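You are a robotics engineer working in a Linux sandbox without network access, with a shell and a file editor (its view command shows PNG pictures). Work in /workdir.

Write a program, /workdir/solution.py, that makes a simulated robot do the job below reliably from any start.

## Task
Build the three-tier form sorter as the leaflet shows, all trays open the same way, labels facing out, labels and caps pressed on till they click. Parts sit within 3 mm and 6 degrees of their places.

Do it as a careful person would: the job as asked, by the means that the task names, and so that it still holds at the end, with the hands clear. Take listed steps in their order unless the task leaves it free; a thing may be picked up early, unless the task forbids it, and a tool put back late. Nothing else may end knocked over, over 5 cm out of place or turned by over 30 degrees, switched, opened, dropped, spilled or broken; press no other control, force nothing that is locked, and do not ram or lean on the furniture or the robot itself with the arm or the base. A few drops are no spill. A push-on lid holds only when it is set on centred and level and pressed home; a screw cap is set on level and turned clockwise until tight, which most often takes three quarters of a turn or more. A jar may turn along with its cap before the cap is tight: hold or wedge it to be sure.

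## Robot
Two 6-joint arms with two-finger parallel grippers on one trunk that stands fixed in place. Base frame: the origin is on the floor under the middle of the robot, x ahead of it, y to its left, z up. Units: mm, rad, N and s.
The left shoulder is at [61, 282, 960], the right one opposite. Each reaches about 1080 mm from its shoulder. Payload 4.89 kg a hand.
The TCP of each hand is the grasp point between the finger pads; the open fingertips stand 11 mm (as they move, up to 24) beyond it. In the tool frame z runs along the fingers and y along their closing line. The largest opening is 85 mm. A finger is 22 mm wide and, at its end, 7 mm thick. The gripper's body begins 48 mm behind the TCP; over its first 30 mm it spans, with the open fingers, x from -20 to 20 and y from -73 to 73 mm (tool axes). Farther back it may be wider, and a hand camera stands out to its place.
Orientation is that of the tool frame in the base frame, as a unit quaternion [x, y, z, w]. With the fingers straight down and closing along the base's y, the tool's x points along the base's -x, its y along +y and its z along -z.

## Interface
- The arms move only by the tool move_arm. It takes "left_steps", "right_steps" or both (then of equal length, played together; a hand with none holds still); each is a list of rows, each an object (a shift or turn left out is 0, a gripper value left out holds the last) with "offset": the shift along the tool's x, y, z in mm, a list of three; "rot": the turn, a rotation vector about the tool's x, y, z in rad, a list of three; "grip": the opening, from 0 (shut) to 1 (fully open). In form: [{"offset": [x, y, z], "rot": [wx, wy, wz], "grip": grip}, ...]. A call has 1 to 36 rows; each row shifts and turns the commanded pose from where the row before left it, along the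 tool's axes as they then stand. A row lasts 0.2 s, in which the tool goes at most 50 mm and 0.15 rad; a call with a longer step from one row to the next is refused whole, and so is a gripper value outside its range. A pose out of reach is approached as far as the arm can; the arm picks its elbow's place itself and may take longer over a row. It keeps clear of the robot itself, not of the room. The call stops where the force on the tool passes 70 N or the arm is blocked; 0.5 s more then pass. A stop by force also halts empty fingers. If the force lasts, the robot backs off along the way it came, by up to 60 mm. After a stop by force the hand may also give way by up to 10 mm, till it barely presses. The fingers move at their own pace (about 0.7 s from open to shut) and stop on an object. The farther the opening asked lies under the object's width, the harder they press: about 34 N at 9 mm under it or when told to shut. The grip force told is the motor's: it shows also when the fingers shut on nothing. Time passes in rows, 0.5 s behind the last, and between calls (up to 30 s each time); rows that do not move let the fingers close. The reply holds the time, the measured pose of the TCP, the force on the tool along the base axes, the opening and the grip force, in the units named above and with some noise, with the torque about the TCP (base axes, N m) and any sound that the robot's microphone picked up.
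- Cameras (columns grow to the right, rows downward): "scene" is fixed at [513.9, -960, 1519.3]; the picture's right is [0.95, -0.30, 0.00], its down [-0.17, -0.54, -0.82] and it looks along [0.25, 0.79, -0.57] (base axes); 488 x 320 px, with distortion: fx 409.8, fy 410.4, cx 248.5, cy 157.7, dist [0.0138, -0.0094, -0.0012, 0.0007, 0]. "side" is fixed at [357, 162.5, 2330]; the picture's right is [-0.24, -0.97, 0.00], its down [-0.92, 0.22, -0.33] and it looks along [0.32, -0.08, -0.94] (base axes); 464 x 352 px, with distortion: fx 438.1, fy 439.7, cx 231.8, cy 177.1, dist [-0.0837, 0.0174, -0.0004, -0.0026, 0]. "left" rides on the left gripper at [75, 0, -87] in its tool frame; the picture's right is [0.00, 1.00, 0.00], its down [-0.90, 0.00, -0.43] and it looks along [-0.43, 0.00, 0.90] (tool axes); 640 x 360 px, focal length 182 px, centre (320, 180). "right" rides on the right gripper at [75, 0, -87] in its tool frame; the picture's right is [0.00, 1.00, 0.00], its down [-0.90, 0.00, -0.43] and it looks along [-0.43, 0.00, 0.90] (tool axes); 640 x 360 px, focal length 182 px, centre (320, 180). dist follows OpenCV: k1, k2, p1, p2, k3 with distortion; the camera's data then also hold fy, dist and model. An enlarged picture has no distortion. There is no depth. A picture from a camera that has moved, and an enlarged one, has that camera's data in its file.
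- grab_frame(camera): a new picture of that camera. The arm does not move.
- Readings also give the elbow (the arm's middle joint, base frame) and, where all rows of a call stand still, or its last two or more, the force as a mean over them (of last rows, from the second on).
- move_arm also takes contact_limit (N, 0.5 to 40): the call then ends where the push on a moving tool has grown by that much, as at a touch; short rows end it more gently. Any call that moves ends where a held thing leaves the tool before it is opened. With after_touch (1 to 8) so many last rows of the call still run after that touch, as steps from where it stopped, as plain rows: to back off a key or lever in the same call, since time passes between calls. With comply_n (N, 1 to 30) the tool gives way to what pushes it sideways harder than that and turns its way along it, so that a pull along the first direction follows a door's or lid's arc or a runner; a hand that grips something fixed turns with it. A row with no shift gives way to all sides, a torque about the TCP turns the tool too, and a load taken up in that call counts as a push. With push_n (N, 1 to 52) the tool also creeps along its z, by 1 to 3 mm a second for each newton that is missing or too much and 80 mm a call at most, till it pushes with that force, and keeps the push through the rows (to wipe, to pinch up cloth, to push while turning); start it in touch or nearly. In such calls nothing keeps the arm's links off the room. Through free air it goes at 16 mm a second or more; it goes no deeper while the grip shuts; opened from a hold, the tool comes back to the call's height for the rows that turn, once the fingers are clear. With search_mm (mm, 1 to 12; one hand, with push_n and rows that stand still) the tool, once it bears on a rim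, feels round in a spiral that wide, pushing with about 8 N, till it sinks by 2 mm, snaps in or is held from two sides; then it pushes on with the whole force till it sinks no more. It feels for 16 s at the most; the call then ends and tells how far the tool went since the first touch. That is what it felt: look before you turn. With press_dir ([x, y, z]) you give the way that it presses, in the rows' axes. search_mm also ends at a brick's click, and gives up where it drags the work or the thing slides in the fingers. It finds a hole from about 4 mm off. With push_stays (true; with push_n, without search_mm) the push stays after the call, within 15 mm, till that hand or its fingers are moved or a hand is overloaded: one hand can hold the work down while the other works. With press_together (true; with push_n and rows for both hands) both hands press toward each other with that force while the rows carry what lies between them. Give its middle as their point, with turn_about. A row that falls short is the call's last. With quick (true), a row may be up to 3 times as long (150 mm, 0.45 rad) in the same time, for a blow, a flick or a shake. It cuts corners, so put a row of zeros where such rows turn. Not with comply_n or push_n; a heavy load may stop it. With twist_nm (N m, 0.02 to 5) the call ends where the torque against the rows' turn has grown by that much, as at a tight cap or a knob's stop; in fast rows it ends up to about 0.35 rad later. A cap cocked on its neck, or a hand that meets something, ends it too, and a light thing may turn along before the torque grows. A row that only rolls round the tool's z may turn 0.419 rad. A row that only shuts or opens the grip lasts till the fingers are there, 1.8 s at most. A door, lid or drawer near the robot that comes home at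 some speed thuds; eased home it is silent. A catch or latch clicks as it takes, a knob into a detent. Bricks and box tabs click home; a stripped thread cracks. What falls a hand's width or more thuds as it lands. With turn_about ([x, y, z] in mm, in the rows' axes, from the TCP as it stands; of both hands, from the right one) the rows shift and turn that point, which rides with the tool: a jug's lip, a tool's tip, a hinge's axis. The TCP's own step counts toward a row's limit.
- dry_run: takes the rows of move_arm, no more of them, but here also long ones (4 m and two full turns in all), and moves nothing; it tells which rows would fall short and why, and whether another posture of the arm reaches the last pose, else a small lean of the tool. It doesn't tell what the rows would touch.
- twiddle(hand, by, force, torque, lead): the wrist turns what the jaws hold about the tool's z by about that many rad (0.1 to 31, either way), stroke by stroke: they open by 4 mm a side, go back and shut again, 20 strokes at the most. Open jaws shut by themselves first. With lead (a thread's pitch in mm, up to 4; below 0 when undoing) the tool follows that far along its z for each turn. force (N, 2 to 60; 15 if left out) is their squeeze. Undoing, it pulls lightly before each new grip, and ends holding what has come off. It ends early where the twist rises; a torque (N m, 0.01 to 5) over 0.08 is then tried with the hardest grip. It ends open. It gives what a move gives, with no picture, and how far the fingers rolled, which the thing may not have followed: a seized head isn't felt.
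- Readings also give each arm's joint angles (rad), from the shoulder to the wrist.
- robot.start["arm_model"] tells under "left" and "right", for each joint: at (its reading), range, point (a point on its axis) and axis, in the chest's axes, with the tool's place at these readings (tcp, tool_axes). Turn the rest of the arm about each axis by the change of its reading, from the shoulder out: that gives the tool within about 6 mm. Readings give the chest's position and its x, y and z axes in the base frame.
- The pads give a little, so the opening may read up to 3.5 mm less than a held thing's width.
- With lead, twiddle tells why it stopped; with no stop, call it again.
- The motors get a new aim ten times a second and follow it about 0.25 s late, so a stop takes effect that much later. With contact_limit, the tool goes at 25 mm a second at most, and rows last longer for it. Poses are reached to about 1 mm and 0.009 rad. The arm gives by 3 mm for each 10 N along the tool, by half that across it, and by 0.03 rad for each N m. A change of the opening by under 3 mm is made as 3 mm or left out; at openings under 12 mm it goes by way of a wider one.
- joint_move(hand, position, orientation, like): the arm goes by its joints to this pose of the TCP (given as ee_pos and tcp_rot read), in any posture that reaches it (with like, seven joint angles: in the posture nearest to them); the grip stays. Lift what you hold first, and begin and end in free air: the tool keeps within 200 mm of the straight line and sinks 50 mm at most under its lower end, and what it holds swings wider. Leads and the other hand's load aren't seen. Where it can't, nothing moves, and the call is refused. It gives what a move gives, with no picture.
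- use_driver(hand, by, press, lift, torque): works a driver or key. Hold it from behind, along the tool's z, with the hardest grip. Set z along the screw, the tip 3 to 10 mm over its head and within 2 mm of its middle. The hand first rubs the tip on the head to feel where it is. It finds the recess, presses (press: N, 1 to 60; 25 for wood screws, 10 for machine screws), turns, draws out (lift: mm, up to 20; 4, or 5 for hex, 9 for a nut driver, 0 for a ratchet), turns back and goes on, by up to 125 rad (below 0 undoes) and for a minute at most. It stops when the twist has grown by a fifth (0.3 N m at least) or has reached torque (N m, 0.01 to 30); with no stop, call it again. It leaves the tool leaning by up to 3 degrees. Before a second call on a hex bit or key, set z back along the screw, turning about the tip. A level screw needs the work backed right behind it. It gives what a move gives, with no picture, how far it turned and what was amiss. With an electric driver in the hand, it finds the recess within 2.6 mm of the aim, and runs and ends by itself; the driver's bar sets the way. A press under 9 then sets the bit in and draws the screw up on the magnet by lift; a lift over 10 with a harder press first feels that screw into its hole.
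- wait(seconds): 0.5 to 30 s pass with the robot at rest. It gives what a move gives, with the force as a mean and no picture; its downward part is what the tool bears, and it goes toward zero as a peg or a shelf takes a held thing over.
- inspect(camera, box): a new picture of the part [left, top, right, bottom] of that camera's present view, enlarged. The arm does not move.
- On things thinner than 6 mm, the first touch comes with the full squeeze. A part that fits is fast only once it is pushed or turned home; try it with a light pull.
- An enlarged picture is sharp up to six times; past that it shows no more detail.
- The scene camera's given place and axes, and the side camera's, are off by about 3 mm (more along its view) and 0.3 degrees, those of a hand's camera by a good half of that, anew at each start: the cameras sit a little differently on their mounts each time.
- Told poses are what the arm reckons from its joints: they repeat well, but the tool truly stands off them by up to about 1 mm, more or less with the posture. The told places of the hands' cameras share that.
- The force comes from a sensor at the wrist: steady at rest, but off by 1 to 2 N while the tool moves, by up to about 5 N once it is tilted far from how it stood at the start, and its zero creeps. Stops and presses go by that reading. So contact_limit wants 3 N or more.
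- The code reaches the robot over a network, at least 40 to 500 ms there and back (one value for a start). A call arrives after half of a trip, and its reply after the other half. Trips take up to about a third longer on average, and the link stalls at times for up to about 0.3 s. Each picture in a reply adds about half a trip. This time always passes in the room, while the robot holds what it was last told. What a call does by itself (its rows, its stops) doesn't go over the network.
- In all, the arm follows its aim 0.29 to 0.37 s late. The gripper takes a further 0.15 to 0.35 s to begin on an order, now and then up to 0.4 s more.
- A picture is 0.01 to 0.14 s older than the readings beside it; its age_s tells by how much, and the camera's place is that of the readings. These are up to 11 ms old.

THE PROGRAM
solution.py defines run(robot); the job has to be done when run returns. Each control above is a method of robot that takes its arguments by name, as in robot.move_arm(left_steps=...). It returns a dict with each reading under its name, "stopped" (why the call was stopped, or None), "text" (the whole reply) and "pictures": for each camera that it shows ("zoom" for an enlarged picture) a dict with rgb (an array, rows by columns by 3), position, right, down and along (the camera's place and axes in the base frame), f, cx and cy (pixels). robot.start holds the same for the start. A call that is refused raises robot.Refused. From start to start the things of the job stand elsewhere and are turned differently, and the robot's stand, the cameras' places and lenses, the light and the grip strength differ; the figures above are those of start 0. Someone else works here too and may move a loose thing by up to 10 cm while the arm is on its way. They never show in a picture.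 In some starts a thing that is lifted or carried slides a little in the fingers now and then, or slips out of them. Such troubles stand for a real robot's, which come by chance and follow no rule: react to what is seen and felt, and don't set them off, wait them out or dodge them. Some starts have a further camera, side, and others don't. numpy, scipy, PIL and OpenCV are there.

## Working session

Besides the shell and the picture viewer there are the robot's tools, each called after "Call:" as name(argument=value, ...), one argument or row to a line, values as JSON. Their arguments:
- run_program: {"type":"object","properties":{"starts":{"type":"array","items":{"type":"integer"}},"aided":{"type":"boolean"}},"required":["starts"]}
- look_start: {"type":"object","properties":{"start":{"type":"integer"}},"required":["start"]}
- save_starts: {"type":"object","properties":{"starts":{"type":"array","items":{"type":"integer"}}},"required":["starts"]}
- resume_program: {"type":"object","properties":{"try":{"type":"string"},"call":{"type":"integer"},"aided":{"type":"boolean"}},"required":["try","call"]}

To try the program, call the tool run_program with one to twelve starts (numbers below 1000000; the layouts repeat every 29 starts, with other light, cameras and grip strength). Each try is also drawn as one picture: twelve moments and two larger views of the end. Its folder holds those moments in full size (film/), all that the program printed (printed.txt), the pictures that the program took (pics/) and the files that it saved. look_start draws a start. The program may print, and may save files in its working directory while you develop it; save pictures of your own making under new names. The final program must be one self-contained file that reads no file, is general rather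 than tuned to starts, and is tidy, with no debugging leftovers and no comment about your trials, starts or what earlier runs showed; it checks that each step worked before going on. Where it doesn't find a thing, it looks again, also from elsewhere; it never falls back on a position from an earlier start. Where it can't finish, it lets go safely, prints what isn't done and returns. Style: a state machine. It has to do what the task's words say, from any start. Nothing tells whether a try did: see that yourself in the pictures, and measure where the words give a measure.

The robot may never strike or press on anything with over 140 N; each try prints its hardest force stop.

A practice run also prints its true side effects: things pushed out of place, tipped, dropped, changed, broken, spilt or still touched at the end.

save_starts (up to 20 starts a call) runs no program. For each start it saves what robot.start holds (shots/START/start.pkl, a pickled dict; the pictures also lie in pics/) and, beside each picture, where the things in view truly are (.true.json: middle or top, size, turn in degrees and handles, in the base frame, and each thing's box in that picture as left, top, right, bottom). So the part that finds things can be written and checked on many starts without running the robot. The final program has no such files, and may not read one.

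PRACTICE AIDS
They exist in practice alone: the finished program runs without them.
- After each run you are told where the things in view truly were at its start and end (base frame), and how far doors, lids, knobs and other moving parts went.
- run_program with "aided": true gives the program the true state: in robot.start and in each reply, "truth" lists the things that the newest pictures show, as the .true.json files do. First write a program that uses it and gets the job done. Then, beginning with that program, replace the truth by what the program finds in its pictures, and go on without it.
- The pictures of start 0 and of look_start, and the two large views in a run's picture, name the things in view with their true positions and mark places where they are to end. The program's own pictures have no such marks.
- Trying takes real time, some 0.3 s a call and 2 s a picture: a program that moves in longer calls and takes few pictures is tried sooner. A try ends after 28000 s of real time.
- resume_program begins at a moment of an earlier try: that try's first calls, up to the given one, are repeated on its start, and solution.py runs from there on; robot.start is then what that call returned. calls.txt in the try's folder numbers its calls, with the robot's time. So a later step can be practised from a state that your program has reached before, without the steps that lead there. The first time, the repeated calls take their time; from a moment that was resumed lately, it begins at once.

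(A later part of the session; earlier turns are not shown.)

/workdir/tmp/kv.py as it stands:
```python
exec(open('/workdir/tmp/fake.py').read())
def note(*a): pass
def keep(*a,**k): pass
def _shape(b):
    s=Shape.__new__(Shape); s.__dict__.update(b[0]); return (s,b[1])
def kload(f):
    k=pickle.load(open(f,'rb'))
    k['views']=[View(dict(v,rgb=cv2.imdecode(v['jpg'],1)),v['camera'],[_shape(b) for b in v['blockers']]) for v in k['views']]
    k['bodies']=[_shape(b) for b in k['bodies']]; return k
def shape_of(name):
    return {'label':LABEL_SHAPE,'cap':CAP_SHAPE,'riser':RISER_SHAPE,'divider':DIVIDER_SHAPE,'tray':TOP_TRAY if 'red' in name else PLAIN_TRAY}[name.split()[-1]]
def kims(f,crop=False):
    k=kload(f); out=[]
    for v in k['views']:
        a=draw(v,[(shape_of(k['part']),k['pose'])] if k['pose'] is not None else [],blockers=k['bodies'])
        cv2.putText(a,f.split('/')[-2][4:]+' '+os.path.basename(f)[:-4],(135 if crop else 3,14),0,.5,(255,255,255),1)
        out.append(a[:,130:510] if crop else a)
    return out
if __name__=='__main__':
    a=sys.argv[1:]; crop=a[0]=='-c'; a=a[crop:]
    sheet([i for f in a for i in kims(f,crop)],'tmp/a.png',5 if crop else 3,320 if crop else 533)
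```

```bash
cd /workdir; L(){ grep -v -e "force on the tool changed" -e '==' runs/020_start$1/log.txt | awk -v a=$2 -v b=$3 '$1>=a && $1<=b' | cut -c1-${4:-190}; }; echo 11; L 11 140 225; echo 12; L 12 140 175; echo 15; L 15 132 145
```

```text
11
 141 refit blue tray [-2.3 -0.9 -0.5] [0.001 0.001 0.005] 0.80 202 0.96
 141 in hand green tray [-0.2 0.8 0.8] [-0.02 0.008 -0.009] 0.72 0.72 623
 142 over [-0.4 0.1 17.9] [0.005 0.0 0.005] [0.3 0.1 -3.1]
 143 down True [-0.1 0.1 12.8] [0.001 -0.002 0.005] [0.2 -0.1 -3.0]
 144    reply {'the left tool went since the first touch': [7.4, -3.9, -4.5]}
 144 searched [7.6 -3.6 6.6] [-1.0 2.0 6.5]
 148 refit green tray [-0.4 -2.0 2.6] [-0.039 0.039 0.014] 0.48 459 1.00
 148 SETBACK the green tray is not seen in its seat
 152 refit blue tray [1.3 1.9 0.0] [-0.0 0.0 -0.005] 0.47 892 0.47
 152 refit green tray [0.6 -0.1 0.0] [-0.0 0.0 -0.001] 0.45 1077 0.99
 152 refit red tray [-0.4 0.1 -0.1] [-0.0 0.0 0.0] 0.61 1106 0.91
 152 plan green tray 0.71 0.06 0.77 0.65
 152 move green tray left 0.71 3.00 True <801.9 210.4 850.9 x[-1.   -0.07  0.  ] z[-0.  0. -1.]> <807.8 131.2 816.0 x[1.   0.06 0.  ] z[0. 0. 1.]>
 155 refit green tray [1.8 -1.4 0.1] [-0.001 0.0 0.006] 0.45 456 1.00
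 158 gripped False [0.6 -0.5 -0.5] [-0.0 -0.001 -0.003] 3.60 [-0.4 1.0 0.0]
 163 refit blue tray [-1.6 -2.2 -0.6] [0.001 0.0 0.001] 0.80 221 0.99
 163 in hand green tray [-5.6 0.9 -6.0] [-0.017 0.073 -0.015] 0.46 0.74 612
 164 over [0.8 -0.5 17.8] [0.006 -0.003 -0.002] [-0.4 0.6 -2.6]
 165 down True [-0.0 0.1 12.0] [-0.004 -0.003 -0.002] [-0.2 0.9 -2.7]
 166    reply {'the left tool went since the first touch': [-0.4, 0.2, -1.2]}
 166 searched [0.2 0.2 10.1] [0.2 0.9 5.4]
 168 SETBACK the green tray does not go in
 174 refit blue tray [1.2 0.8 -1.2] [0.001 0.002 0.001] 0.82 300 0.91
 174 in hand green tray [-0.7 1.3 -0.9] [-0.008 -0.009 -0.004] 0.71 0.66 577
 175 over [-0.1 0.7 17.9] [-0.002 0.002 -0.001] [-1.0 0.4 -2.6]
 176 down True [-0.1 -0.3 12.7] [-0.008 -0.003 -0.003] [-0.4 0.7 -2.3]
 177    reply {'the left tool went since the first touch': [0.2, 1.9, -0.1]}
 177 searched [-0.0 1.8 11.0] [-0.3 0.2 5.1]
 179 SETBACK the green tray does not go in
 183 refit blue tray [-2.5 -2.0 -0.1] [0.0 0.0 -0.008] 0.72 401 0.94
 183 refit red tray [-1.5 -0.8 -0.0] [0.0 0.0 0.002] 0.72 560 1.00
 188 refit blue tray [0.8 0.8 -0.2] [0.001 -0.0 0.007] 0.81 208 1.00
 188 in hand green tray [0.7 0.6 0.5] [0.0 -0.025 -0.0] 0.75 0.76 601
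 189 over [0.3 0.1 18.7] [0.0 0.001 0.001] [-0.2 1.4 -2.2]
 190 down True [-0.0 0.0 12.8] [0.0 0.003 0.001] [-0.4 0.4 -1.1]
 191    reply {'the left tool went since the first touch': [-0.8, 0.2, 0.1]}
 191 searched [-0.5 0.4 12.9] [0.4 0.8 4.9]
 193 SETBACK the green tray does not go in
 197 refit blue tray [-0.4 -0.8 -0.1] [0.0 0.0 -0.007] 0.67 379 0.89
 197 refit red tray [-0.185 0.148 -0.042] [0.0 0.0 0.004] 0.76 574 1.00
 203 refit blue tray [0.5 0.6 -0.2] [0.001 -0.0 0.007] 0.79 208 0.99
 203 in hand green tray [-0.2 -0.1 0.4] [0.001 0.005 0.0] 0.76 0.76 601
 204 over [-0.6 0.2 18.8] [0.003 -0.004 -0.004] [-0.4 0.3 -1.9]
 205 down True [0.0 0.3 12.4] [0.001 0.0 -0.003] [-0.1 0.6 -1.0]
 206    reply {'the left tool went since the first touch': [0.0, 0.4, 0.1]}
 206 searched [0.2 0.8 12.4] [-1.2 0.6 4.9]
 208 SETBACK the green tray does not go in
 212 refit blue tray [-1.1 -1.6 -0.1] [0.0 0.0 -0.002] 0.73 373 0.93
 212 refit red tray [-0.01 0.019 -0.053] [-0.0 0.0 -0.001] 0.84 628 1.00
 215 down True [-0.5 -0.1 12.9] [0.002 -0.003 0.005] [-0.4 0.9 0.1]
 217 plan green tray 0.72 0.06 0.78 0.65
 217 move green tray left 0.72 3.00 True <802.7 209.0 863.8 x[-1.   -0.08 -0.  ] z[ 0.  0. -1.]> <804.8 126.9 816.0 x[1.   0.06 0.  ] z[0. 0. 1.]>
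 220 refit green tray [-2.7 -3.1 0.0] [-0.003 0.002 -0.019] 0.74 481 0.98
 223 gripped False [-0.1 -0.4 0.1] [-0.001 -0.0 -0.001] 3.60 [-0.3 0.8 0.7]
12
 140 gripped False [-0.5 0.0 -0.0] [-0.006 0.003 -0.0] 3.60 [-0.4 -0.1 1.3]
 145 refit blue tray [-2.1 0.7 -1.4] [-0.001 0.002 -0.001] 0.79 232 1.00
 145 in hand green tray [-2.6 0.2 -2.8] [-0.01 0.07 0.002] 0.66 0.76 630
 146 over [0.3 0.3 17.7] [-0.0 0.001 -0.004] [0.4 0.1 -2.6]
 147 down True [-0.3 -0.1 -2.1] [0.009 -0.003 -0.003] [-0.2 -0.1 -0.8]
 150 refit green tray [0.8 -0.4 0.9] [0.007 -0.003 0.003] 0.78 434 0.93
 158 recognised green label <729.1 453.5 753.8 x[0. 0. 1.] z[-0.67 -0.74  0.  ]> 2.67 2.67 True False
 158 plan green label 2.56 14.04 inf 1.82
 158 move green label left 2.56 19.60 False <722.4 459.7 778.6 x[-0.72  0.66  0.2 ] z[-0.14  0.13 -0.98]> <664.6 58.1 745.8 x[ 0. -0.  1.] z[-0.44  0.9   0.  ]>
 160 refit green label [-0.1 0.3 0.2] [-0.001 -0.001 0.003] 0.84 87 1.00
 163 gripped False [-0.3 -0.2 0.5] [-0.001 0.003 -0.004] 20.00 [-0.2 -0.3 0.8]
 166 in hand green label [-0.6 -0.0 0.9] [0.001 0.005 -0.001] 0.91 0.91 60
 168 down True [0.0 0.5 -0.6] [0.004 0.0 -0.006] [0.1 0.0 1.1]
 170 plan green label 3.72 6.88 inf 2.33
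 170 move green label left 3.72 57.60 False <658.6 70.4 764.5 x[ 0.24 -0.5   0.83] z[ 0.36 -0.75 -0.56]> <664.6 58.1 749.8 x[-0.44  0.9   0.  ] z[0. 0. 1.]>
 173 refit green label [0.1 0.5 -0.1] [0.002 0.001 -0.002] 0.78 74 1.00
15
 133 refit riser [-0.4 -0.2 0.7] [0.001 0.0 -0.0] 0.89 109 1.00
 133 plan green tray 0.71 0.07 0.79 0.65
 133 move green tray left 0.71 3.00 True <816.1 352.1 782.4 x[-0.99 -0.11  0.  ] z[-0.  0. -1.]> <861.8 34.6 816.0 x[-1.  0.  0.] z[0. 0. 1.]>
 136 refit green tray [1.4 -0.1 0.1] [-0.004 0.001 0.003] 0.81 401 1.00
 139 gripped False [0.6 0.3 0.5] [0.0 -0.002 0.0] 3.50 [-0.7 0.0 -0.1]
 144 refit blue tray [1.1 0.3 -1.6] [0.001 0.001 0.001] 0.90 286 0.99
 144 in hand green tray [0.3 0.0 -0.1] [-0.008 0.002 -0.0] 0.76 0.77 500
 145 over [0.6 -0.2 18.2] [0.0 0.002 -0.0] [-0.1 1.3 -3.5]
```

```bash
cd /workdir; python3 tmp/kv.py runs/020_start11/k0163_{hand,refit}.pkl runs/020_start12/k0145_hand.pkl runs/020_start23/k0138_hand.pkl $(ls runs/020_start15/k*hand.pkl | sed -n 7p) runs/020_start11/k016[4-9]_refit.pkl; ls runs/020_start15/k01[34]*
```

```text
runs/020_start15/k0133_refit.pkl
runs/020_start15/k0136_refit.pkl
runs/020_start15/k0144_hand.pkl
runs/020_start15/k0144_refit.pkl
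runs/020_start15/k0149_refit.pklTraceback (most recent call last):
  File "/workdir/tmp/kv.py", line 21, in <module>
    sheet([i for f in a for i in kims(f,crop)],'tmp/a.png',5 if crop else 3,320 if crop else 533)
                                 ~~~~^^^^^^^^
  File "/workdir/tmp/kv.py", line 13, in kims
    k=kload(f); out=[]
  File "/workdir/tmp/kv.py", line 7, in kload
    k=pickle.load(open(f,'rb'))
                  ~~~~^^^^^^^^
FileNotFoundError: [Errno 2] No such file or directory: 'runs/020_start11/k016[4-9]_refit.pkl'
```

View /workdir/tmp/a.png

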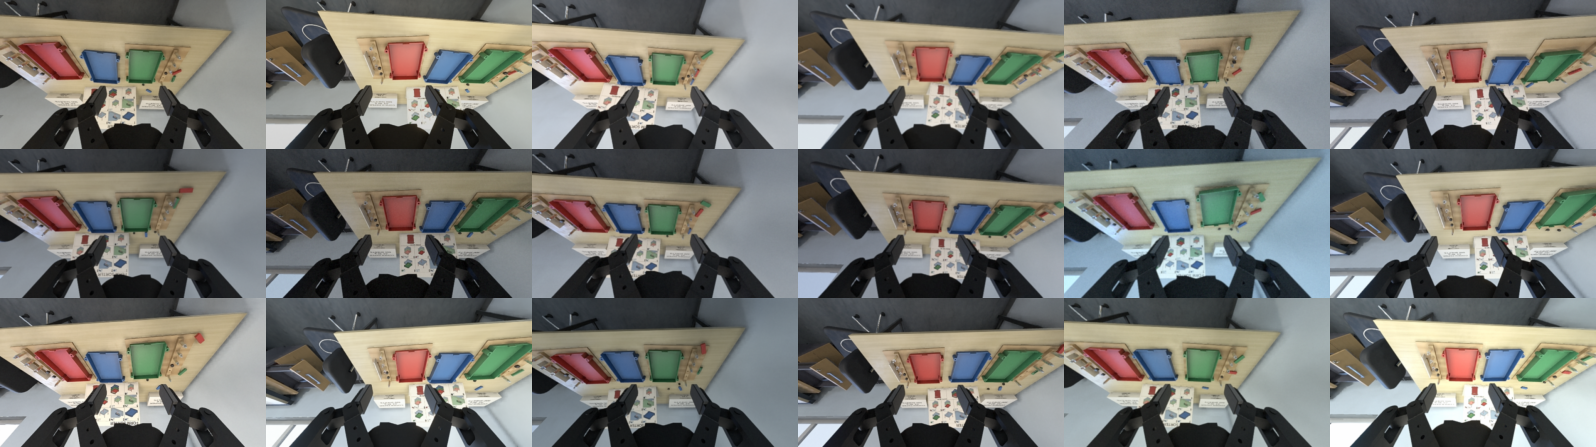

